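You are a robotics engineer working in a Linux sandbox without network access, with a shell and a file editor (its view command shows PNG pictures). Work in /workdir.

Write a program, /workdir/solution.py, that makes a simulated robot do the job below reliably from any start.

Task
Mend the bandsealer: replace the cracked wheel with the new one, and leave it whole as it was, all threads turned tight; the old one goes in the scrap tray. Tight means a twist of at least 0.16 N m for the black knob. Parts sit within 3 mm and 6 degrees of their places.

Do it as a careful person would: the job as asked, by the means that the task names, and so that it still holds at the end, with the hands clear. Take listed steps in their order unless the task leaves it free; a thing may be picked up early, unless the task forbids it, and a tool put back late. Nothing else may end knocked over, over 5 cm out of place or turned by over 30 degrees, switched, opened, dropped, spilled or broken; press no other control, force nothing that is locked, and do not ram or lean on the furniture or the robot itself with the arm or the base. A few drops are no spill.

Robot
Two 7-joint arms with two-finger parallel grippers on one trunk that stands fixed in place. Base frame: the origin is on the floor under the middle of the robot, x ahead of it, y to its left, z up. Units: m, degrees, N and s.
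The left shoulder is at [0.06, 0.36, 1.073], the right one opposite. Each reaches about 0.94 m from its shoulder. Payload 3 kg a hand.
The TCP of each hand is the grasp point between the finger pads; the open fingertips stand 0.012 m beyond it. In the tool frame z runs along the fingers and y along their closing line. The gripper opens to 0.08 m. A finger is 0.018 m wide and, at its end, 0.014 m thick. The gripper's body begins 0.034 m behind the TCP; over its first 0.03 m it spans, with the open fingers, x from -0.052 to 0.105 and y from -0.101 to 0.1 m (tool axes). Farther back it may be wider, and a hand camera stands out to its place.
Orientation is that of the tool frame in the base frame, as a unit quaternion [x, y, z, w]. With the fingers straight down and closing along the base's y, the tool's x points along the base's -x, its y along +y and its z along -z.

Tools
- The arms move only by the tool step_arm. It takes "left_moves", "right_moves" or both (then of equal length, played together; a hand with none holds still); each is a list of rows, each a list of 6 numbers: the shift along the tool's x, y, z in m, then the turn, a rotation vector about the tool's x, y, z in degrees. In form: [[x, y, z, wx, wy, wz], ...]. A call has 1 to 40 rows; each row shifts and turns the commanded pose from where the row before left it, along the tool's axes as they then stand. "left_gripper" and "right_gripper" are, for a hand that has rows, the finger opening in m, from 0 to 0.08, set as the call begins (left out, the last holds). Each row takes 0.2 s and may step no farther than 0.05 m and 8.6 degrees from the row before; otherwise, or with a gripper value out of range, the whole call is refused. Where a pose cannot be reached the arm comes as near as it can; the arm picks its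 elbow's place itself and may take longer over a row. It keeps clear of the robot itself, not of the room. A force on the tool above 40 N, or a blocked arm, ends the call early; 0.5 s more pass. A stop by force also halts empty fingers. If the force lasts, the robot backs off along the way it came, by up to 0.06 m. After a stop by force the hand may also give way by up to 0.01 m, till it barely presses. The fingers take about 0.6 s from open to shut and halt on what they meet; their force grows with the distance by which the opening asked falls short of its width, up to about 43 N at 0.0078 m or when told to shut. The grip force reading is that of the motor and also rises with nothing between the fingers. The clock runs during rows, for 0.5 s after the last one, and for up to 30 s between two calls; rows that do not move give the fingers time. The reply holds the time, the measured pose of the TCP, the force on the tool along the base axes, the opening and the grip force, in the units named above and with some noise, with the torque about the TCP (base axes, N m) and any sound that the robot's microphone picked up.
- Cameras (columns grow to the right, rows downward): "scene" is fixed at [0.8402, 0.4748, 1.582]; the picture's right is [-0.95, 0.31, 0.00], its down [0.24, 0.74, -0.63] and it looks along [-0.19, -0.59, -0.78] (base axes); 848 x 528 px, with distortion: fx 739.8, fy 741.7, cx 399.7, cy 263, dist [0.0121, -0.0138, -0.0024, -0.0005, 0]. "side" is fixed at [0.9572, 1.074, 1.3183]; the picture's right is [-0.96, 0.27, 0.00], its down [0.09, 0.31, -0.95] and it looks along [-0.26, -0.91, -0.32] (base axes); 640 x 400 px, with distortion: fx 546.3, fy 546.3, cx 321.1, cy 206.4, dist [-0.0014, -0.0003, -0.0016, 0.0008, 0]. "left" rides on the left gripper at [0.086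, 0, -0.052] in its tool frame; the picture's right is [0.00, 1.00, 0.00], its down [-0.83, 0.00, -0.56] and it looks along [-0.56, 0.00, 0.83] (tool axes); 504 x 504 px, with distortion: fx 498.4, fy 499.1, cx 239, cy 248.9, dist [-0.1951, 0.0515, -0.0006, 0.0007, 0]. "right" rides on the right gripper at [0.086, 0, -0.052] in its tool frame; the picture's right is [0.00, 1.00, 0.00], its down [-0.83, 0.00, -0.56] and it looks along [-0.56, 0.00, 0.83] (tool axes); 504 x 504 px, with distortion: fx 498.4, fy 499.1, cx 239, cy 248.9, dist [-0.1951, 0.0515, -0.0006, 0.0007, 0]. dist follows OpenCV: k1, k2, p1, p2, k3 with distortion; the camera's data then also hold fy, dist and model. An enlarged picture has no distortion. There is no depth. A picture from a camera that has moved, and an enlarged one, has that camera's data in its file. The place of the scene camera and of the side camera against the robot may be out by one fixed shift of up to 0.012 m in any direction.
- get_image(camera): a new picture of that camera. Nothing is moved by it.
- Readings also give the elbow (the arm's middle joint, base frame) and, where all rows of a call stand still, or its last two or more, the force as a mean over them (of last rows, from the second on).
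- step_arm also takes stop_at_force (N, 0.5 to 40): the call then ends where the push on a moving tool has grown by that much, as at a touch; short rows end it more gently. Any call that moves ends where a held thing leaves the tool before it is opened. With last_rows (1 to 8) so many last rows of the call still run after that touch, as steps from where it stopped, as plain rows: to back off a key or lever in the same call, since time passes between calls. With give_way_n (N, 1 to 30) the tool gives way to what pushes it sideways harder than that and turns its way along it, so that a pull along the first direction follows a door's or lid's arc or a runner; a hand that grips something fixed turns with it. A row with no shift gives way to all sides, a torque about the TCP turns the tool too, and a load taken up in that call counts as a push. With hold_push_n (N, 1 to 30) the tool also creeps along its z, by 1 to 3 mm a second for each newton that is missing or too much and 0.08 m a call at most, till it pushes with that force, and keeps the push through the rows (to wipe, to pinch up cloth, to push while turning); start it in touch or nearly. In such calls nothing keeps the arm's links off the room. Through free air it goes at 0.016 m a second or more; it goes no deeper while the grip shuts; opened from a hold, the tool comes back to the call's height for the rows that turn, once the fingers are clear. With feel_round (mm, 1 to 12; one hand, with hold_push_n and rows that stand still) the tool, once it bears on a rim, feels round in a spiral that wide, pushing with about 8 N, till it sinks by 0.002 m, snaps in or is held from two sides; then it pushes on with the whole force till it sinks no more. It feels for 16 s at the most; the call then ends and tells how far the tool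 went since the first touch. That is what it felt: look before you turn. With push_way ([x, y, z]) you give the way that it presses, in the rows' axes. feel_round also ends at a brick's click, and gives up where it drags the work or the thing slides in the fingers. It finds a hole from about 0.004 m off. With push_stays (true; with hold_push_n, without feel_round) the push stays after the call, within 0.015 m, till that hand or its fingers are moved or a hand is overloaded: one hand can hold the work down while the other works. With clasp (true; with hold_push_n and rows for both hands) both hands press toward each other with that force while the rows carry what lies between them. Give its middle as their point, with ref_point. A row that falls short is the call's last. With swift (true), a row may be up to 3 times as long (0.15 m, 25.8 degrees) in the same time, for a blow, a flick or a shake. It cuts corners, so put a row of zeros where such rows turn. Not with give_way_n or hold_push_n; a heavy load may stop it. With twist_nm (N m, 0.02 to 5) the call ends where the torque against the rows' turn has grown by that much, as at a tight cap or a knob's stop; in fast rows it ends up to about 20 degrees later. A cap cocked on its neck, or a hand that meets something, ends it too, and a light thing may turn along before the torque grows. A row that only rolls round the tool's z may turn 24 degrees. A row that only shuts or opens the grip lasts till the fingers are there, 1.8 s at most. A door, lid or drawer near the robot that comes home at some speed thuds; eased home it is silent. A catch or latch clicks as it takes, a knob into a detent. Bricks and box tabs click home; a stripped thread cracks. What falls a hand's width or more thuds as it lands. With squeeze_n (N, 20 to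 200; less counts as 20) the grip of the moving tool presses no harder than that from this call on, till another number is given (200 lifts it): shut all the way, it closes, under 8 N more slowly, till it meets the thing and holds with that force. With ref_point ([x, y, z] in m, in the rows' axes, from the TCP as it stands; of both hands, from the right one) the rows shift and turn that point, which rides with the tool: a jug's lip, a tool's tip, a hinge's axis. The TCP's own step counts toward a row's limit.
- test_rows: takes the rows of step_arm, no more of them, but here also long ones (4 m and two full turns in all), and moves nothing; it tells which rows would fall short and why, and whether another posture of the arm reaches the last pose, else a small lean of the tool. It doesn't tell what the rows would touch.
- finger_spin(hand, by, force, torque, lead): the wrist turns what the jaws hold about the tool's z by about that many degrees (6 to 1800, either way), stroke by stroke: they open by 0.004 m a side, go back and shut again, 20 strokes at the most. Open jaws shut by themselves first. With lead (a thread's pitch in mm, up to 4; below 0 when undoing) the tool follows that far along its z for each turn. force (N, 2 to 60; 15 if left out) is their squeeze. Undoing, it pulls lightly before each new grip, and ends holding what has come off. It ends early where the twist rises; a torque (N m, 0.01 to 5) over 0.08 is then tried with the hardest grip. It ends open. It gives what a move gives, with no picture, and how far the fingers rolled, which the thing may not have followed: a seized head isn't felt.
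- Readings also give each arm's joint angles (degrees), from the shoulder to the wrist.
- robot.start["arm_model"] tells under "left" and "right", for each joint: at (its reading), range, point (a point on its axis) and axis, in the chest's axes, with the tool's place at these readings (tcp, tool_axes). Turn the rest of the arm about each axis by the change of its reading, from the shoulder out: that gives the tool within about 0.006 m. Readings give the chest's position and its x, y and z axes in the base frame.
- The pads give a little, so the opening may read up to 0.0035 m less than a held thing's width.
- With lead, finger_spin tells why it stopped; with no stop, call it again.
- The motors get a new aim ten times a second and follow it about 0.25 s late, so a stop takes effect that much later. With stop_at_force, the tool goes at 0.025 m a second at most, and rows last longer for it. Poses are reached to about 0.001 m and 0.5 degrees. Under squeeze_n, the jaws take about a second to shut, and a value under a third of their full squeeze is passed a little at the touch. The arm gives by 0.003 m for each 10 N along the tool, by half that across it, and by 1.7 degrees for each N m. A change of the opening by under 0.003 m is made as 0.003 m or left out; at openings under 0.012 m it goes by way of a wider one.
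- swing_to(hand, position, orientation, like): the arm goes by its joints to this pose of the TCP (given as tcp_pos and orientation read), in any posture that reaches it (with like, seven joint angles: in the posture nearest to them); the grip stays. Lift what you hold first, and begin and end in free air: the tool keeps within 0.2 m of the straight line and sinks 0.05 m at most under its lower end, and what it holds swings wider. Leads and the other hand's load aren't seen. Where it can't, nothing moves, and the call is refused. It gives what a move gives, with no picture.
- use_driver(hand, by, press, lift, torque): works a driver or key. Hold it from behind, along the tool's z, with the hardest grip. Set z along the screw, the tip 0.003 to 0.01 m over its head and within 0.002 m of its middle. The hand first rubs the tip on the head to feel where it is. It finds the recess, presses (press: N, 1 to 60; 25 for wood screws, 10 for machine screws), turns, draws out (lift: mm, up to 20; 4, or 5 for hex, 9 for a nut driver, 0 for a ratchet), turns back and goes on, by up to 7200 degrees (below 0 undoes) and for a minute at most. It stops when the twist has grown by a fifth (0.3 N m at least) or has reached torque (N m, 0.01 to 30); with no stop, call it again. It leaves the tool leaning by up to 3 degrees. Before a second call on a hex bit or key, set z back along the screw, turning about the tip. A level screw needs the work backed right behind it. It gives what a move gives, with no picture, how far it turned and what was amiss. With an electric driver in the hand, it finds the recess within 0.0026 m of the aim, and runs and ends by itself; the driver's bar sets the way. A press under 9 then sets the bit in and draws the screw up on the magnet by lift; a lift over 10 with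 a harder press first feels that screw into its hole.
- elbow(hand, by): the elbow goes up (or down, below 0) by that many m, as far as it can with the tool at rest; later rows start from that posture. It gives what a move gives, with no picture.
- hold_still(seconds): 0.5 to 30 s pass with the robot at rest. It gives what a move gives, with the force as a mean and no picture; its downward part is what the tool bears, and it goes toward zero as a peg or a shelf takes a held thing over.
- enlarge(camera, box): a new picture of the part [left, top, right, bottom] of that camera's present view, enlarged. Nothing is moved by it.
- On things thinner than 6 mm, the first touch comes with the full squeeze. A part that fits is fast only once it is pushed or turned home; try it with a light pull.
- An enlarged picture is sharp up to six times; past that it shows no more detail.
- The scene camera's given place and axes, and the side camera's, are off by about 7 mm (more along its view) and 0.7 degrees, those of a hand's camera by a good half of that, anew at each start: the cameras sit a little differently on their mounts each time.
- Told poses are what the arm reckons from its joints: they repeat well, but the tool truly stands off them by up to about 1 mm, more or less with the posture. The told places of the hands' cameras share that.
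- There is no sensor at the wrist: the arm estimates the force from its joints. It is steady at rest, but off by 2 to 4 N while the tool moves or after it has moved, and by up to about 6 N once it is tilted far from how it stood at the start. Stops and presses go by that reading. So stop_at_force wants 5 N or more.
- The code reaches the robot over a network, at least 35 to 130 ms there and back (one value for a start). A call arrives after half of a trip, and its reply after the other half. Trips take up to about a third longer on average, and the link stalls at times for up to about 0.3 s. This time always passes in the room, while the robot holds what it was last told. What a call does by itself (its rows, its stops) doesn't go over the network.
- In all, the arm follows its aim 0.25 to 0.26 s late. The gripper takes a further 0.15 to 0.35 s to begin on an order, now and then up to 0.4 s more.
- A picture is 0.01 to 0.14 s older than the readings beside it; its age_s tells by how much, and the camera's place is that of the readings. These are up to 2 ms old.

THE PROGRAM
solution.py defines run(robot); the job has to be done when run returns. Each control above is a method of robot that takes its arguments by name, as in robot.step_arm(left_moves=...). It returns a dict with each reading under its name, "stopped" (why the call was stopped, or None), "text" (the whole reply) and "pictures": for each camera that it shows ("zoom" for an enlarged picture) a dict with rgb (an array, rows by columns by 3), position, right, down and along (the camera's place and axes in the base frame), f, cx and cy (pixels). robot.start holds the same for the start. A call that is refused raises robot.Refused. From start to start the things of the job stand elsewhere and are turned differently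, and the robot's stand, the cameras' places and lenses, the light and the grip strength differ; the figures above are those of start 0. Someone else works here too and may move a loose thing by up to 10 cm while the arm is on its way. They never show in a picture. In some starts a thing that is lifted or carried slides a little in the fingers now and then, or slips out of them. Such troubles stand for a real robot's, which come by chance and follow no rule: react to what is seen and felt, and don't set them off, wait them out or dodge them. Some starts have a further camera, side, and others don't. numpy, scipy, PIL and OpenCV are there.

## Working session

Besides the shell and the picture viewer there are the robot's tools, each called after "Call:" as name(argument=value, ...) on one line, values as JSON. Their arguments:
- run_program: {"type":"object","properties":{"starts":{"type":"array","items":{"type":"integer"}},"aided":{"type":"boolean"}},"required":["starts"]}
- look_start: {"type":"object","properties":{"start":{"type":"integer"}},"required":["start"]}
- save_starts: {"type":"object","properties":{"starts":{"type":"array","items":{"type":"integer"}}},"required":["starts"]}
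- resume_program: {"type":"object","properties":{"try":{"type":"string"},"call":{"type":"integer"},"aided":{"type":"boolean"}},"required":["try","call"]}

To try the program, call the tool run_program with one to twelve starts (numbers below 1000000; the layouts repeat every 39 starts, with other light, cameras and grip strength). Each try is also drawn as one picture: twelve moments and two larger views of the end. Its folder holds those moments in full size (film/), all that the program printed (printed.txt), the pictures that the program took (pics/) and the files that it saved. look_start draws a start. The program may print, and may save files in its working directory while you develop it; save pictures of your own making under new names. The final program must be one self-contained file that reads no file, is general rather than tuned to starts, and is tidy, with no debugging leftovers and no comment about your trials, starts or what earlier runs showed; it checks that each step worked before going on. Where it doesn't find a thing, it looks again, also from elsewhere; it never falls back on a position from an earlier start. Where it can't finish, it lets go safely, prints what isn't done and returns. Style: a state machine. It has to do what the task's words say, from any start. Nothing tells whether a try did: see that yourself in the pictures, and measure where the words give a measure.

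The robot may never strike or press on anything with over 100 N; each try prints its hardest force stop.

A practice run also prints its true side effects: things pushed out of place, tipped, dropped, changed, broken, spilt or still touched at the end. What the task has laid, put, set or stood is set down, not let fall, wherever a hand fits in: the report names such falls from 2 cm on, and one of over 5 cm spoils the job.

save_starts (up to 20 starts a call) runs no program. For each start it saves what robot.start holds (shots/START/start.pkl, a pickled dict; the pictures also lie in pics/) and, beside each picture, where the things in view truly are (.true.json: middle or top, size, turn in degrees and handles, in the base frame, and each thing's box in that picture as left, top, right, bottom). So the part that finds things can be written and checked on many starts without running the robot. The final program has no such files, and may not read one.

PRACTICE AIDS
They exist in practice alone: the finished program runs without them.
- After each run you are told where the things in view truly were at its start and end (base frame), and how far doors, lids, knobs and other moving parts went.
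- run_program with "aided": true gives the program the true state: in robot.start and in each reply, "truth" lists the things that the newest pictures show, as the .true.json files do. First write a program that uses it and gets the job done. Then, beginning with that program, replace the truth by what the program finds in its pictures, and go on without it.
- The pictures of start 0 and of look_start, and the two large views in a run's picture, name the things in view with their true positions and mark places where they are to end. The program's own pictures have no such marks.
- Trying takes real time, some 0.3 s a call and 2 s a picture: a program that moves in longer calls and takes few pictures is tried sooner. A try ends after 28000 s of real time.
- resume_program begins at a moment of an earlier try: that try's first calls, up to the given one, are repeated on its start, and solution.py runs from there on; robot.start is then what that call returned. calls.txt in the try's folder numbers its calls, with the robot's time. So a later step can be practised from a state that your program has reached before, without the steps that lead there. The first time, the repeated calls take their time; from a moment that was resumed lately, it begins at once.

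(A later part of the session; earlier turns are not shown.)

Call:
run_program(starts=[531,532,533,534,535,536,537,538,539,540,541,542])

```text
start 531: the program ran to its end; ended at 608 s after 169 calls; force stops 0; side effects: none; picture: runs/037_start531/film.png
truly, at the start (base frame, m): new wheel middle [0.784, 0.091, 0.752], turned -139.0 degrees; black knob middle [0.623, 0.169, 0.846], turned -135.0 degrees; cracked wheel middle [0.623, 0.169, 0.824], turned -135.0 degrees; band scrap top [0.577, -0.058, 0.744], turned -118.0 degrees; band sealer leaflet middle [0.864, -0.103, 0.873], turned -143.0 degrees; scrap tray middle [0.577, -0.058, 0.755], turned -118.0 degrees
truly, at the end (base frame, m): new wheel middle [0.624, 0.169, 0.824], turned 45.0 degrees; black knob middle [0.623, 0.169, 0.846], turned -42.0 degrees; cracked wheel middle [0.579, -0.059, 0.756], turned 163.0 degrees; band scrap top [0.577, -0.058, 0.744], turned -118.0 degrees
The new wheel is on, the knob is tight, and the cracked wheel lies in the scrap tray.

start 532: the program ran to its end; ended at 615 s after 172 calls; force stops 0; side effects: none; picture: runs/037_start532/film.png
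truly, at the start (base frame, m): new wheel middle [0.784, 0.084, 0.752], turned -2.0 degrees; black knob middle [0.588, 0.134, 0.846], turned -135.0 degrees; cracked wheel middle [0.588, 0.134, 0.824], turned -135.0 degrees; band scrap top [0.494, -0.064, 0.744], turned -123.0 degrees; scrap tray middle [0.494, -0.064, 0.755], turned -123.0 degrees
truly, at the end (base frame, m): new wheel middle [0.588, 0.134, 0.824], turned 43.0 degrees; black knob middle [0.588, 0.134, 0.846], turned -32.0 degrees; cracked wheel middle [0.497, -0.063, 0.756], turned 146.0 degrees; band scrap top [0.494, -0.064, 0.744], turned -123.0 degrees
The new wheel is on, the knob is tight, and the cracked wheel lies in the scrap tray.

start 533: the program ran to its end; ended at 644 s after 192 calls; force stops 0; side effects: none; picture: runs/037_start533/film.png
truly, at the start (base frame, m): new wheel middle [0.923, 0.259, 0.752], turned -105.0 degrees; black knob middle [0.588, 0.134, 0.846], turned -135.0 degrees; cracked wheel middle [0.588, 0.134, 0.824], turned -135.0 degrees; band scrap top [0.548, -0.07, 0.744], turned -155.0 degrees; scrap tray middle [0.548, -0.07, 0.755], turned -155.0 degrees; band sealer leaflet middle [0.804, -0.118, 0.873], turned -141.0 degrees
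truly, at the end (base frame, m): new wheel middle [0.588, 0.134, 0.824], turned -135.0 degrees; black knob middle [0.588, 0.134, 0.846], turned -8.0 degrees; cracked wheel middle [0.547, -0.068, 0.756], turned 114.0 degrees; band scrap top [0.548, -0.071, 0.744], turned -155.0 degrees
The new wheel is on, the knob is tight, and the cracked wheel lies in the scrap tray.

start 534: the program ran to its end; ended at 611 s after 186 calls; force stops 0; side effects: none; picture: runs/037_start534/film.png
truly, at the start (base frame, m): new wheel middle [0.857, -0.366, 0.752], turned -106.0 degrees; black knob middle [0.66, -0.271, 0.846], turned 180.0 degrees; cracked wheel middle [0.66, -0.271, 0.824], turned -180.0 degrees; band scrap top [0.457, -0.393, 0.744], turned 154.0 degrees; scrap tray middle [0.457, -0.393, 0.755], turned 154.0 degrees
truly, at the end (base frame, m): new wheel middle [0.66, -0.271, 0.824], turned 90.0 degrees; black knob middle [0.66, -0.271, 0.846], turned 58.0 degrees; cracked wheel middle [0.463, -0.401, 0.756], turned -177.0 degrees; band scrap top [0.457, -0.393, 0.744], turned 154.0 degrees; scrap tray middle [0.457, -0.393, 0.755], turned 154.0 degrees
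The new wheel is on, the knob is tight, and the cracked wheel lies in the scrap tray.

start 535: the program ran to its end; ended at 610 s after 172 calls; force stops 0; side effects: none; picture: runs/037_start535/film.png
truly, at the start (base frame, m): new wheel middle [0.807, 0.175, 0.752], turned 18.0 degrees; black knob middle [0.552, 0.169, 0.846], turned -135.0 degrees; cracked wheel middle [0.552, 0.169, 0.824], turned -135.0 degrees; band scrap top [0.5, -0.029, 0.744], turned -146.0 degrees; band sealer leaflet middle [0.753, -0.118, 0.873], turned -134.0 degrees; scrap tray middle [0.5, -0.029, 0.755], turned -146.0 degrees
truly, at the end (base frame, m): new wheel middle [0.552, 0.169, 0.824], turned 47.0 degrees; black knob middle [0.552, 0.169, 0.846], turned -28.0 degrees; cracked wheel middle [0.509, -0.024, 0.756], turned 120.0 degrees; band scrap top [0.5, -0.03, 0.744], turned -146.0 degrees
The new wheel is on, the knob is tight, and the cracked wheel lies in the scrap tray.

start 536: the program ran to its end; ended at 685 s after 194 calls; force stops 0; side effects: none; picture: runs/037_start536/film.png
truly, at the start (base frame, m): new wheel middle [0.518, -0.412, 0.752], turned -82.0 degrees; black knob middle [0.51, -0.271, 0.846], turned 180.0 degrees; cracked wheel middle [0.51, -0.271, 0.824], turned -180.0 degrees; band scrap top [0.375, -0.422, 0.744], turned -174.0 degrees; scrap tray middle [0.375, -0.422, 0.755], turned -174.0 degrees; band sealer leaflet middle [0.51, -0.646, 0.873], turned 179.0 degrees
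truly, at the end (base frame, m): new wheel middle [0.51, -0.271, 0.824], turned 90.0 degrees; black knob middle [0.51, -0.271, 0.846], turned -137.0 degrees; cracked wheel middle [0.382, -0.422, 0.756], turned -114.0 degrees; band scrap top [0.375, -0.422, 0.744], turned -174.0 degrees; band sealer leaflet middle [0.51, -0.646, 0.873], turned 179.0 degrees; scrap tray middle [0.375, -0.422, 0.755], turned -174.0 degrees
The new wheel is on, the knob is tight, and the cracked wheel lies in the scrap tray.

start 537: the program ran to its end; ended at 635 s after 202 calls; force stops 0; side effects: none; picture: runs/037_start537/film.png
truly, at the start (base frame, m): new wheel middle [0.89, 0.139, 0.752], turned 47.0 degrees; black knob middle [0.588, 0.134, 0.846], turned -135.0 degrees; cracked wheel middle [0.588, 0.134, 0.824], turned -135.0 degrees; band scrap top [0.486, -0.082, 0.744], turned -128.0 degrees; scrap tray middle [0.486, -0.082, 0.755], turned -128.0 degrees; band sealer leaflet middle [0.813, -0.189, 0.873], turned -129.0 degrees
truly, at the end (base frame, m): new wheel middle [0.587, 0.134, 0.824], turned 45.0 degrees; black knob middle [0.588, 0.134, 0.846], turned -32.0 degrees; cracked wheel middle [0.487, -0.086, 0.756], turned 141.0 degrees; band scrap top [0.486, -0.082, 0.744], turned -128.0 degrees
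Could not put the new wheel on the shaft: the new wheel slipped out of the fingers.
The new wheel is on, the knob is tight, and the cracked wheel lies in the scrap tray.

start 538: the program ran to its end; ended at 685 s after 211 calls; force stops 0; side effects: none; picture: runs/037_start538/film.png
truly, at the start (base frame, m): new wheel middle [0.77, -0.018, 0.752], turned 141.0 degrees; black knob middle [0.658, 0.063, 0.846], turned -135.0 degrees; cracked wheel middle [0.658, 0.063, 0.824], turned -135.0 degrees; band scrap top [0.673, -0.138, 0.744], turned -108.0 degrees; scrap tray middle [0.673, -0.138, 0.755], turned -108.0 degrees; band sealer leaflet middle [0.953, -0.214, 0.873], turned -136.0 degrees
truly, at the end (base frame, m): new wheel middle [0.658, 0.063, 0.824], turned 134.0 degrees; black knob middle [0.658, 0.063, 0.846], turned -68.0 degrees; cracked wheel middle [0.676, -0.141, 0.756], turned 103.0 degrees; band scrap top [0.674, -0.139, 0.744], turned -108.0 degrees
The new wheel is on, the knob is tight, and the cracked wheel lies in the scrap tray.

start 539: the program ran to its end; ended at 597 s after 163 calls; force stops 0; side effects: none; picture: runs/037_start539/film.png
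truly, at the start (base frame, m): new wheel middle [0.745, 0.066, 0.752], turned -19.0 degrees; black knob middle [0.658, 0.205, 0.846], turned -135.0 degrees; cracked wheel middle [0.658, 0.205, 0.824], turned -135.0 degrees; band scrap top [0.552, 0.046, 0.744], turned -123.0 degrees; scrap tray middle [0.552, 0.046, 0.755], turned -123.0 degrees
truly, at the end (base frame, m): new wheel middle [0.658, 0.204, 0.824], turned 135.0 degrees; black knob middle [0.658, 0.205, 0.846], turned -68.0 degrees; cracked wheel middle [0.553, 0.047, 0.756], turned 146.0 degrees; band scrap top [0.552, 0.045, 0.744], turned -123.0 degrees
The new wheel is on, the knob is tight, and the cracked wheel lies in the scrap tray.

start 540: the program ran to its end; ended at 610 s after 171 calls; force stops 0; side effects: none; picture: runs/037_start540/film.png
truly, at the start (base frame, m): new wheel middle [0.685, 0.182, 0.752], turned 139.0 degrees; black knob middle [0.658, 0.063, 0.846], turned -135.0 degrees; cracked wheel middle [0.658, 0.063, 0.824], turned -135.0 degrees; band scrap top [0.598, -0.124, 0.744], turned -157.0 degrees; scrap tray middle [0.598, -0.124, 0.755], turned -157.0 degrees; band sealer leaflet middle [0.891, -0.262, 0.873], turned -135.0 degrees
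truly, at the end (base frame, m): new wheel middle [0.659, 0.063, 0.824], turned 135.0 degrees; black knob middle [0.658, 0.063, 0.846], turned -41.0 degrees; cracked wheel middle [0.592, -0.132, 0.756], turned -116.0 degrees; band scrap top [0.599, -0.125, 0.744], turned -157.0 degrees
The new wheel is on, the knob is tight, and the cracked wheel lies in the scrap tray.

start 541: the program ran to its end; ended at 704 s after 223 calls; force stops 0; side effects: none; picture: runs/037_start541/film.png
truly, at the start (base frame, m): new wheel middle [0.783, 0.171, 0.752], turned 132.0 degrees; black knob middle [0.721, -0.19, 0.846], turned -90.0 degrees; cracked wheel middle [0.721, -0.19, 0.824], turned -90.0 degrees; band scrap top [0.83, -0.351, 0.744], turned -107.0 degrees
truly, at the end (base frame, m): new wheel middle [0.721, -0.19, 0.824], turned 0.0 degrees; black knob middle [0.721, -0.19, 0.846], turned -48.0 degrees; cracked wheel middle [0.833, -0.353, 0.756], turned -18.0 degrees; band scrap top [0.831, -0.35, 0.744], turned -107.0 degrees
Could not put the new wheel on the shaft: the new wheel slipped out of the fingers.
The new wheel is on, the knob is tight, and the cracked wheel lies in the scrap tray.

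start 542: the program ran to its end; ended at 608 s after 172 calls; force stops 0; side effects: none; picture: runs/037_start542/film.png
truly, at the start (base frame, m): new wheel middle [0.853, -0.397, 0.752], turned 46.0 degrees; black knob middle [0.56, -0.171, 0.846], turned 180.0 degrees; cracked wheel middle [0.56, -0.171, 0.824], turned -180.0 degrees; band scrap top [0.42, -0.312, 0.744], turned -154.0 degrees; band sealer leaflet middle [0.513, -0.526, 0.873], turned 178.0 degrees; scrap tray middle [0.42, -0.312, 0.755], turned -154.0 degrees
truly, at the end (base frame, m): new wheel middle [0.56, -0.171, 0.824], turned 1.0 degrees; black knob middle [0.56, -0.171, 0.846], turned -18.0 degrees; cracked wheel middle [0.42, -0.313, 0.756], turned -123.0 degrees; band scrap top [0.419, -0.313, 0.744], turned -154.0 degrees; band sealer leaflet middle [0.513, -0.526, 0.873], turned 178.0 degrees; scrap tray middle [0.419, -0.313, 0.755], turned -154.0 degrees
The new wheel is on, the knob is tight, and the cracked wheel lies in the scrap tray.
```

```bash
cd /workdir && sed -n 1,420p solution.py
```

```text
"""Mend the band sealer: swap its cracked pressure wheel for the new one.

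The job is a state machine (class Job). Parts are spotted by colour and then measured by fitting
their outlines in the hand cameras' pictures. What stands around is mapped by stereo, and each
grip is chosen for reach and clearance. Lengths are in m, angles in degrees, forces in N.
A pose is a 4x4 matrix; a part's pose lies at the middle of its top face.
"""
from collections import Counter
from dataclasses import dataclass
from enum import Enum
from functools import cached_property, partial
from itertools import product
from typing import Callable

import cv2
import numpy as np
from scipy.ndimage import gaussian_filter1d, map_coordinates
from scipy.optimize import least_squares
from scipy.spatial.transform import Rotation, Slerp

UP = np.array([0.0, 0.0, 1.0])

# The parts.
WHEEL_R, WHEEL_H, TYRE_CHAMFER = 0.026, 0.024, 0.0015
HUB_R, HUB_H, HOLE_HALF = 0.016, 0.001, 0.0063
KNOB_R, KNOB_H, KNOB_LOBE, KNOB_CHAMFER, BORE_R = 0.0148, 0.020, 0.0006, 0.0011, 0.0041
TRAY_HALF, TRAY_H, TRAY_WALL = np.array([0.055, 0.065]), 0.03, 0.004
THREAD_PITCH = 1.25  # mm
THREAD_LENGTH = 0.008  # the knob takes its thread this far above its seat
TIGHT = 0.35  # N m, with a margin over the 0.16 that the job asks

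# The sealer's frame: on the shaft, level with the seated wheel's top; y points to the drive wheel.
DECK_Z, BENCH_Z, STUD_TOP = -0.030, -0.096, 0.013
DRIVE_WHEEL, DRIVE_WHEEL_R = np.array([0.0, 0.0539, -0.001]), 0.0259
PULLEYS, PULLEY_R = np.array([[x, y, -0.0072] for x in (-0.0656, -0.1373) for y in (0.0126, 0.0406)]), 0.0114
HEATERS = np.array([[x, y, -0.010] for x in (-0.09, -0.11) for y in (0.013, 0.041)])
BARE_DECK = np.array([[x, y, DECK_Z] for x in (-0.08, -0.12) for y in (-0.025, 0.085)])
DECK_BOX = (-0.153, 0.088, -0.038, 0.102, DECK_Z)  # x from, x to, y from, y to, top
SEALER_BOXES = [DECK_BOX, (-0.15, -0.052, -0.001, 0.054, -0.006), (0.043, 0.067, -0.05, -0.038, -0.045),
                (-0.175, 0.11, 0.018, 0.046, -0.088)]
SEALER_POSTS = [(DRIVE_WHEEL, DRIVE_WHEEL_R), (DRIVE_WHEEL + 0.006 * UP, 0.005), (STUD_TOP * UP, 0.008)]
KNOB_REST = np.array([0.064, 0.078, DECK_Z])
RESTS = np.array([KNOB_REST, [0.056, -0.004, DECK_Z], [0.058, 0.012, DECK_Z], [-0.22, -0.05, BENCH_Z],
                  *([x, -0.1, BENCH_Z] for x in (-0.16, -0.08, 0.0))])  # on the deck, and on the bench before it

# The robot. The camera mount's columns are the picture's right, down and along, and its place.
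CAMERA_MOUNT = np.array([[0, -0.8264, -0.563, 0.086], [1, 0, 0, 0], [0, -0.563, 0.8264, -0.052], [0, 0, 0, 1]])
WRIST_BACK, WRIST_ASIDE, ARM_R = 0.207, 0.088, 0.062  # from the TCP to the wrist's middle, and the links' radius
WRIST_BULGE = (-0.015, 0.025, 0.065)  # the wrist is like balls of that radius, this far to the left of its middle
HAND_BOXES = [(-0.022, 0.022, -0.103, 0.103, -0.05, -0.034), (-0.031, 0.031, -0.103, 0.103, -0.11, -0.05),
              (-0.053, -0.03, -0.017, 0.017, -0.085, -0.046), (0.07, 0.111, -0.015, 0.015, -0.09, -0.049)]
FINGER_TAPER = ([-0.034, -0.022, 0.012], [0.027, 0.027, 0.014])  # places along the tool, and thickness there
PAD_MIDDLE = 0.005  # the middle of the pads' contact with a part lies this far beyond the TCP
FRONT = np.array([0.42, 0.0])  # the free space before the robot, from which a hand looks around
USUAL_BENCH = 0.74  # the height at which the search begins; the real one is measured
HIGH, LOW = 0.36, 0.18  # the TCP's heights over the bench to look around, and to look closer
CRUISE = 0.13  # its least height on the way, which clears the loose things wherever they may have been moved
HOVER = 0.06  # how far the TCP stands off a part to measure it
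TAKE_PLAY, LEAVE_PLAY = 0.015, 0.008  # the fingers stand so much wider than a part to take it, and to leave it
TOUCH, PULL, SQUEEZE = 8.0, 25.0, 40.0
STILL = [0.0] * 6
FAINT, FAIR, GOOD = 0.2, 0.4, 0.65  # ratings of a part's fit to a picture
LEVEL = 5.0  # a part that is measured to tilt by less stands flat
SHAFT_LEAN = 22  # the most that a tool may lean while it takes a wheel off the shaft or puts one on
TRIES = 5  # of each step of the job


# ------------------------------------------------------------------------------------------ poses

def pose(position, rotation=np.eye(3)):
    matrix = np.eye(4)
    matrix[:3, :3], matrix[:3, 3] = rotation, position
    return matrix


def turn(axis, angle):
    return Rotation.from_euler(axis, angle, degrees=True).as_matrix()


def yawed(angle, position=(0, 0, 0)):
    return pose(position, turn("z", angle))


def nudge(matrix, x):
    """The pose shifted by x[:3] and turned by the rotation vector x[3:], along its own axes."""
    return matrix @ pose(x[:3], Rotation.from_rotvec(x[3:], degrees=True).as_matrix())


def raised(matrix, height):
    return pose(height * UP) @ matrix


def backed(tool, distance=HOVER):
    return tool @ pose(-distance * UP)


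def apply(matrix, points):
    return np.asarray(points) @ matrix[:3, :3].T + matrix[:3, 3]


def inverse(matrix):
    return np.linalg.inv(matrix)


def unit(vectors):
    return vectors / np.linalg.norm(vectors, axis=-1, keepdims=True)


def yaw_of(matrix):
    """Heading of a pose, read from its y axis, which stays level when a tool leans."""
    return np.degrees(np.arctan2(-matrix[..., 0, 1], matrix[..., 1, 1]))


def tilt_of(matrix):
    return np.degrees(np.arccos(np.clip(matrix[..., 2, 2], -1, 1)))


def lean_of(tool):
    return 180 - tilt_of(tool)


def levelled(matrix):
    return yawed(yaw_of(matrix), matrix[:3, 3])


def wrap(angle, period=360.0):
    return (angle + period / 2) % period - period / 2


def tool_pose(position, yaw, lean=0.0):
    """Fingers down, the camera facing along yaw; a positive lean tips the fingers that way too."""
    return pose(position, turn("z", yaw) @ turn("y", 180 - lean))


def apart(a, b):
    """Distance and angle between two poses."""
    angle = Rotation.from_matrix(a[:3, :3].T @ b[:3, :3]).magnitude()
    return np.linalg.norm(a[:3, 3] - b[:3, 3]), np.degrees(angle)


def sideways(a, b):
    """The level distance between two poses."""
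    return np.linalg.norm(a[:2, 3] - b[:2, 3])


# Grips on a round part: a row for each hold and lean, a column for each yaw. The plain rows come first;
# the others hold the part off its middle or by its brim, which serves only to get it out of a tight spot.
LEANS, YAWS = (-35, -25, -5, 5, 25, 35, *range(-70, 71, 10)), range(0, 360, 10)
HOLDS = [(ahead, 0, higher) for higher in (0, 0.004) for ahead in (0, 0.006, -0.006, 0.012, -0.012)]
GRIPS = np.array([[yawed(yaw) @ backed(tool_pose(hold - PAD_MIDDLE * UP, 0, lean), PAD_MIDDLE) for yaw in YAWS]
                  for hold in HOLDS for lean in LEANS])
GRIP_COSTS = np.array([[(np.linalg.norm(hold) / 0.004) ** 2] for hold in HOLDS for _ in LEANS])
PLAIN_ROWS, ALL_ROWS = np.arange(len(LEANS)), np.arange(len(GRIPS))

# The ways in which a dropped part may lie, and the angles from which a part settles flat when let go.
TOPPLES = [turn("z", yaw) @ turn("y", tilt) @ turn("z", -yaw)
           for tilt, end, step in ((20, 360, 45), (42, 360, 30), (66, 360, 22.5), (90, 180, 15))
           for yaw in np.arange(0, end, step)]
TIPS = (0, 15, -15, 30, -30)


# --------------------------------------------------------------------------------------- pictures

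class View:
    """A picture with its camera. For a hand camera, tool and opening tell where the fingers are."""

    def __init__(self, picture, camera=None, tool=None, opening=None):
        axes = np.stack([picture["right"], picture["down"], picture["along"]], 1)
        self.told = pose(picture["position"], axes)
        self.camera = self.told if camera is None else camera
        self.tool, self.opening = tool, opening
        self.rgb = np.asarray(picture["rgb"], np.float32)
        self.size = np.array(self.rgb.shape[1::-1])
        self.focal = np.array([picture["f"], picture.get("fy", picture["f"])])
        self.middle = np.array([picture["cx"], picture["cy"]])
        self.dist = np.array(picture.get("dist", np.zeros(5)), float)

    def pixels(self, local):
        """Pixels of points given in the camera's own frame."""
        depth = np.maximum(local[..., 2], 1e-3)
        x, y = np.clip(local[..., 0] / depth, -2, 2), np.clip(local[..., 1] / depth, -2, 2)
        k1, k2, p1, p2, k3 = self.dist
        r2 = x * x + y * y
        gain = 1 + r2 * (k1 + r2 * (k2 + r2 * k3))
        bent = [x * gain + 2 * p1 * x * y + p2 * (r2 + 2 * x * x), y * gain + p1 * (r2 + 2 * y * y) + 2 * p2 * x * y]
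        return np.stack(bent, -1) * self.focal + self.middle

    def project(self, points):
        return self.pixels(apply(inverse(self.camera), points))

    def shows(self, points, margin):
        """Whether points lie inside the picture, by a margin that is a share of its size."""
        return (abs(self.project(points) / self.size - 0.5) < 0.5 - margin).all(-1)

    def sights(self, uv):
        """The lines of sight of pixels in the camera's own frame, at a depth of 1."""
        lens = np.array([[self.focal[0], 0, self.middle[0]], [0, self.focal[1], self.middle[1]], [0, 0, 1]])
        xy = cv2.undistortPoints(uv.reshape(-1, 1, 2), lens, self.dist).reshape(uv.shape)
        return np.concatenate([xy, np.ones_like(xy[..., :1])], -1)

    @staticmethod
    def sample(image, uv, outside=0.0):
        """Values of an image at a 2-D array of pixels."""
        image, uv = np.asarray(image, np.float32), uv.astype(np.float32)
        return cv2.remap(image, uv, None, cv2.INTER_LINEAR, borderValue=outside)

    def read(self, image, points):
        """Values of an image at a 2-D array of points; 0 outside the picture."""
        return self.sample(image, self.project(points))

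    @cached_property
    def balanced(self):
        """The picture scaled so that its pale surfaces are a neutral 1."""
        sample = self.rgb[::4, ::4].reshape(-1, 3)
        high = sample.max(1)
        pale = sample[(high - sample.min(1) < 0.3 * high) & (high < 250)]
        if len(pale) < 100:
            return self.rgb / max(high.mean(), 1.0)
        return self.rgb / np.median(pale[pale.max(1) >= np.percentile(pale.max(1), 40)], 0)

    @cached_property
    def light(self):
        return self.balanced.mean(2)

    @cached_property
    def shade(self):
        return np.log(self.light + 0.05)

    @cached_property
    def colourless(self):
        """Falls with the red, brown or yellow in a pixel, whatever its brightness."""
        red, blue = self.balanced[..., 0], self.balanced[..., 2]
        return (blue - red) / (blue + red + 0.1)

    @cached_property
    def clear(self):
        """Mask of the pixels that the hand's own fingers do not cover."""
        mask = np.ones(self.rgb.shape[:2], np.uint8)
        if self.tool is not None:
            for side in (-1, 1):
                corners = [[x, side * (self.opening / 2 + y), z] for x in (-0.011, 0.011)
                           for y, z in ((-0.001, 0.013), (0.016, 0.013), (-0.001, -0.03), (0.03, -0.02))]
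                hull = cv2.convexHull(self.project(apply(self.tool, corners)).astype(np.int32))
                cv2.fillConvexPoly(mask, hull, 0)
        return mask > 0

    @cached_property
    def detail(self):
        """Edges of brightness and of hue at an even contrast, and as a third layer the clear mask."""
        logs = np.log(self.balanced + 0.1)
        layers = np.dstack([logs.mean(2), 2 * (logs[..., 0] - logs[..., 1])])
        band = cv2.GaussianBlur(layers, (0, 0), 1.2) - cv2.GaussianBlur(layers, (0, 0), 4)
        band /= np.sqrt(cv2.GaussianBlur((band ** 2).sum(2), (0, 0), 4) + 0.005 ** 2)[..., None]
        return np.dstack([band, cv2.erode(self.clear.astype(np.uint8), np.ones((13, 13)))]).astype(np.float32)

    @cached_property
    def colours(self):
        hue, sat, value = cv2.split(cv2.cvtColor(cv2.GaussianBlur(self.balanced, (0, 0), 0.7), cv2.COLOR_RGB2HSV))
        hue = wrap(hue)
        masks = {"red": (hue > -15) & (hue < 14) & (sat > 0.4) & (value > 0.3),
                 "brown": (hue > 14) & (hue < 33) & (sat > 0.28) & (value > 0.2) & (value < 1.0),
                 "yellow": (hue > 36) & (hue < 62) & (sat > 0.38) & (value > 0.3),
                 "pale": (sat < 0.25) & (value > 0.7),
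                 "dark": (sat < 0.3) & (value < 0.62) | (value < 0.2)}
        return {name: mask & self.clear for name, mask in masks.items()}


class Plan:
    """A square grid of places around a point, onto which pictures are laid as if seen from above."""

    def __init__(self, middle, half, cell=0.002):
        self.cell = cell
        steps = np.arange(-half, half + cell / 2, cell)
        self.xy = np.stack(np.meshgrid(middle[0] + steps, middle[1] + steps), -1)

    def at(self, z):
        return np.dstack([self.xy, np.full(self.xy.shape[:2], z)])

    def offsets(self, reach):
        steps = np.arange(-round(reach / self.cell), round(reach / self.cell) + 1) * self.cell
        return np.meshgrid(steps, steps)

    def ring_mean(self, image, inner, outer):
        radius = np.hypot(*self.offsets(outer))
        kernel = ((radius >= inner) & (radius <= outer)).astype(np.float32)
        return cv2.filter2D(image, -1, kernel / kernel.sum(), borderType=cv2.BORDER_CONSTANT)

    def peaks(self, score, z, least, count=4):
        """The best separate places of a score map, as (score, point)."""
        score, found = score.copy(), []
        while len(found) < count and score.max() >= least:
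            index = np.unravel_index(score.argmax(), score.shape)
            found.append((float(score[index]), np.append(self.xy[index], z)))
            score[np.linalg.norm(self.xy - self.xy[index], axis=2) < 0.025] = -np.inf
        return found


def spot_sealer(view, plan):
    """Candidates (score, pose) for the sealer: a brown wheel with the drive wheel and heaters by it."""
    colours, found, z = view.colours, [], USUAL_BENCH - BENCH_Z
    yaws = np.arange(-180, 180, 2.0)
    metal = np.vstack([circle(0.014, 0, 4) + DRIVE_WHEEL, PULLEYS, BARE_DECK])
    brown = plan.ring_mean(view.read(colours["brown"], plan.at(z - 0.006)), 0.017, 0.025)
    for share, point in plan.peaks(brown, z, 0.3):
        frames = [yawed(yaw, point) for yaw in yaws]
        yellow = view.read(colours["yellow"], np.array([apply(f, HEATERS) for f in frames])).mean(1)
        pale = view.read(colours["pale"], np.array([apply(f, metal) for f in frames])).mean(1)
        score = share * gaussian_filter1d(yellow * pale ** 2, 2, mode="wrap")
        found.append((score.max(), frames[score.argmax()]))
    return [item for item in found if item[0] > 0.1]


def spot_tray(view, plan, bench, least=0.6):
    """The best candidate (score, pose) for the tray, if any; what the hand or a wheel hides counts neither way."""
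    votes = np.where(view.colours["yellow"], 1.0, -1.0) * (view.clear & ~view.colours["brown"])
    solid = np.minimum(view.read(votes, plan.at(bench + 0.003)), view.read(votes, plan.at(bench + TRAY_H - 0.002)))
    solid = cv2.morphologyEx(solid, cv2.MORPH_CLOSE, (np.hypot(*plan.offsets(WHEEL_R)) <= WHEEL_R).astype(np.uint8))
    x, y = plan.offsets(0.09)
    found = []
    for yaw in np.arange(0, 180, 3.0):
        c, s = np.cos(np.radians(yaw)), np.sin(np.radians(yaw))
        kernel = ((abs(c * x + s * y) < TRAY_HALF[0]) & (abs(c * y - s * x) < TRAY_HALF[1])).astype(np.float32)
        score = cv2.filter2D(solid, -1, kernel / kernel.sum(), borderType=cv2.BORDER_CONSTANT)
        found += [(value, yawed(yaw, point)) for value, point in plan.peaks(score, bench, least, 1)]
    return sorted(found, key=lambda item: -item[0])[:1]


def stereo_points(views):
    """Points on the edges that several views, taken a few cm apart, agree on (a plane sweep)."""
    first, step = views[0], 0.07
    rays = first.sights(np.dstack(np.meshgrid(*(np.arange(0.0, n, 2) for n in first.size))))
    wanted, nearness = first.detail[::2, ::2], np.arange(0.7, 7.5, step)
    costs = np.zeros((len(nearness), *rays.shape[:2]), np.float32)
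    for view in views[1:]:
        offset = inverse(view.told) @ first.told
        turned = rays @ offset[:3, :3].T
        for cost, near in zip(costs, nearness):
            seen = view.sample(view.detail, view.pixels(turned + near * offset[:3, 3]))
            mismatch = np.where(seen[..., 2] > 0.99, ((seen - wanted)[..., :2] ** 2).sum(2), 1)
            cost += cv2.blur(mismatch, (5, 5)) / (len(views) - 1)
    best = np.clip(costs.argmin(0), 1, len(nearness) - 2)
    before, at, after = (np.take_along_axis(costs, best[None] + i, 0)[0] for i in (-1, 0, 1))
    for aside in range(-3, 4):
        np.put_along_axis(costs, np.clip(best[None] + aside, 0, len(nearness) - 1), np.inf, 0)
    rival = costs.min(0)
    sure = np.where((at < 0.4 * rival) & (rival > 0.25) & (wanted[..., 2] > 0), best, -99).astype(np.int16)
    sure = cv2.filterSpeckles(sure, -99, 25, 1)[0] >= 0
    near = nearness[best] + step * np.clip(0.5 * (before - after) / (before - 2 * at + after + 1e-9), -0.5, 0.5)
    return apply(first.camera, (rays / near[..., None])[sure])


# ----------------------------------------------------------------------------------- outline fits
# An outline is a list of edges (points, towards, image): the image rises across the edge in the
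# direction "towards". All are given in the frame of the thing that they belong to.

def circle(radius, z, count=48):
    angles = np.linspace(0, 2 * np.pi, count, endpoint=False)
    return np.stack([radius * np.cos(angles), radius * np.sin(angles), np.full(count, float(z))], 1)


def side_on(eye):
    """Whether an eye, given in a part's frame, is too low to make out its face."""
    return abs(unit(eye)[2]) < 0.15


def line(a, b, towards, image, count=10):
    return np.linspace(a, b, count), np.tile(np.asarray(towards, float), (count, 1)), image


def rim(radius, z, image, sign=1, count=48):
    return circle(radius, z, count), sign * circle(1.0, 0, count), image


def arc(radius, z, image, eye, near, side, sign=1, count=48, chamfer=0.0):
    """The half of a cylinder's upper (side 1) or lower (side -1) rim that is near the eye, or the other half."""
    points, outward = circle(radius, z, count), circle(1.0, 0, count)
    facing, elevation = ((eye - points) * outward).sum(1), abs(eye[2] - z)
    points -= chamfer * np.where((abs(facing) > elevation)[:, None], outward, side * UP)
    facing *= 1 if near else -1
    order = np.roll(np.arange(count), -facing.argmin())
    order = order[facing[order] > 0]
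    return points[order], sign * (outward[order] * (not side_on(eye)) + 0.2 * side * UP), image


def drum(radius, top, foot, image, eye, **style):
    """The two arcs that bound a cylinder as the eye sees it."""
    return [arc(radius, top, image, eye, eye[2] < top, 1, **style),
            arc(radius, foot, image, eye, eye[2] > foot, -1, **style)]


def flanks(section, top, foot, image, eye):
    """The two lines that bound a prism's sides as the eye sees it."""
    sights = section - eye
    bearings = np.arctan2(np.cross(-eye, sights)[:, 2], sights[:, :2] @ -eye[:2])
    corners = section[[bearings.argmin(), bearings.argmax()]]
    count = int(10 * np.hypot(*unit(eye)[:2]) ** 2)
    return [line(corner + top * UP, corner + foot * UP, unit(corner), image, count) for corner in corners]


def tyre_outline(view, eye):
    top, foot = -HUB_H, HUB_H - WHEEL_H
    return (drum(WHEEL_R, top, foot, view.colourless, eye, chamfer=TYRE_CHAMFER)
            + flanks(circle(WHEEL_R, 0), top - TYRE_CHAMFER, foot + TYRE_CHAMFER, view.colourless, eye))


def wheel_outline(view, eye):
    edges = tyre_outline(view, eye)
    if not side_on(eye):
        edges += drum(HUB_R, -0.0002, -HUB_H, view.colourless, eye, sign=-1)
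        for quarter in range(4):
            out, along = turn("z", 90 * quarter)[:, :2].T
            edges.append(line(HOLE_HALF * (out - 0.75 * along), HOLE_HALF * (out + 0.75 * along), out, view.light))
    return edges


def knob_outline(view, eye):
    def lobed(points):
        angle = np.arctan2(points[:, 1], points[:, 0])
        return points * (1 - KNOB_LOBE / KNOB_R * np.outer(1 - np.cos(8 * angle), [1, 1, 0]))
```

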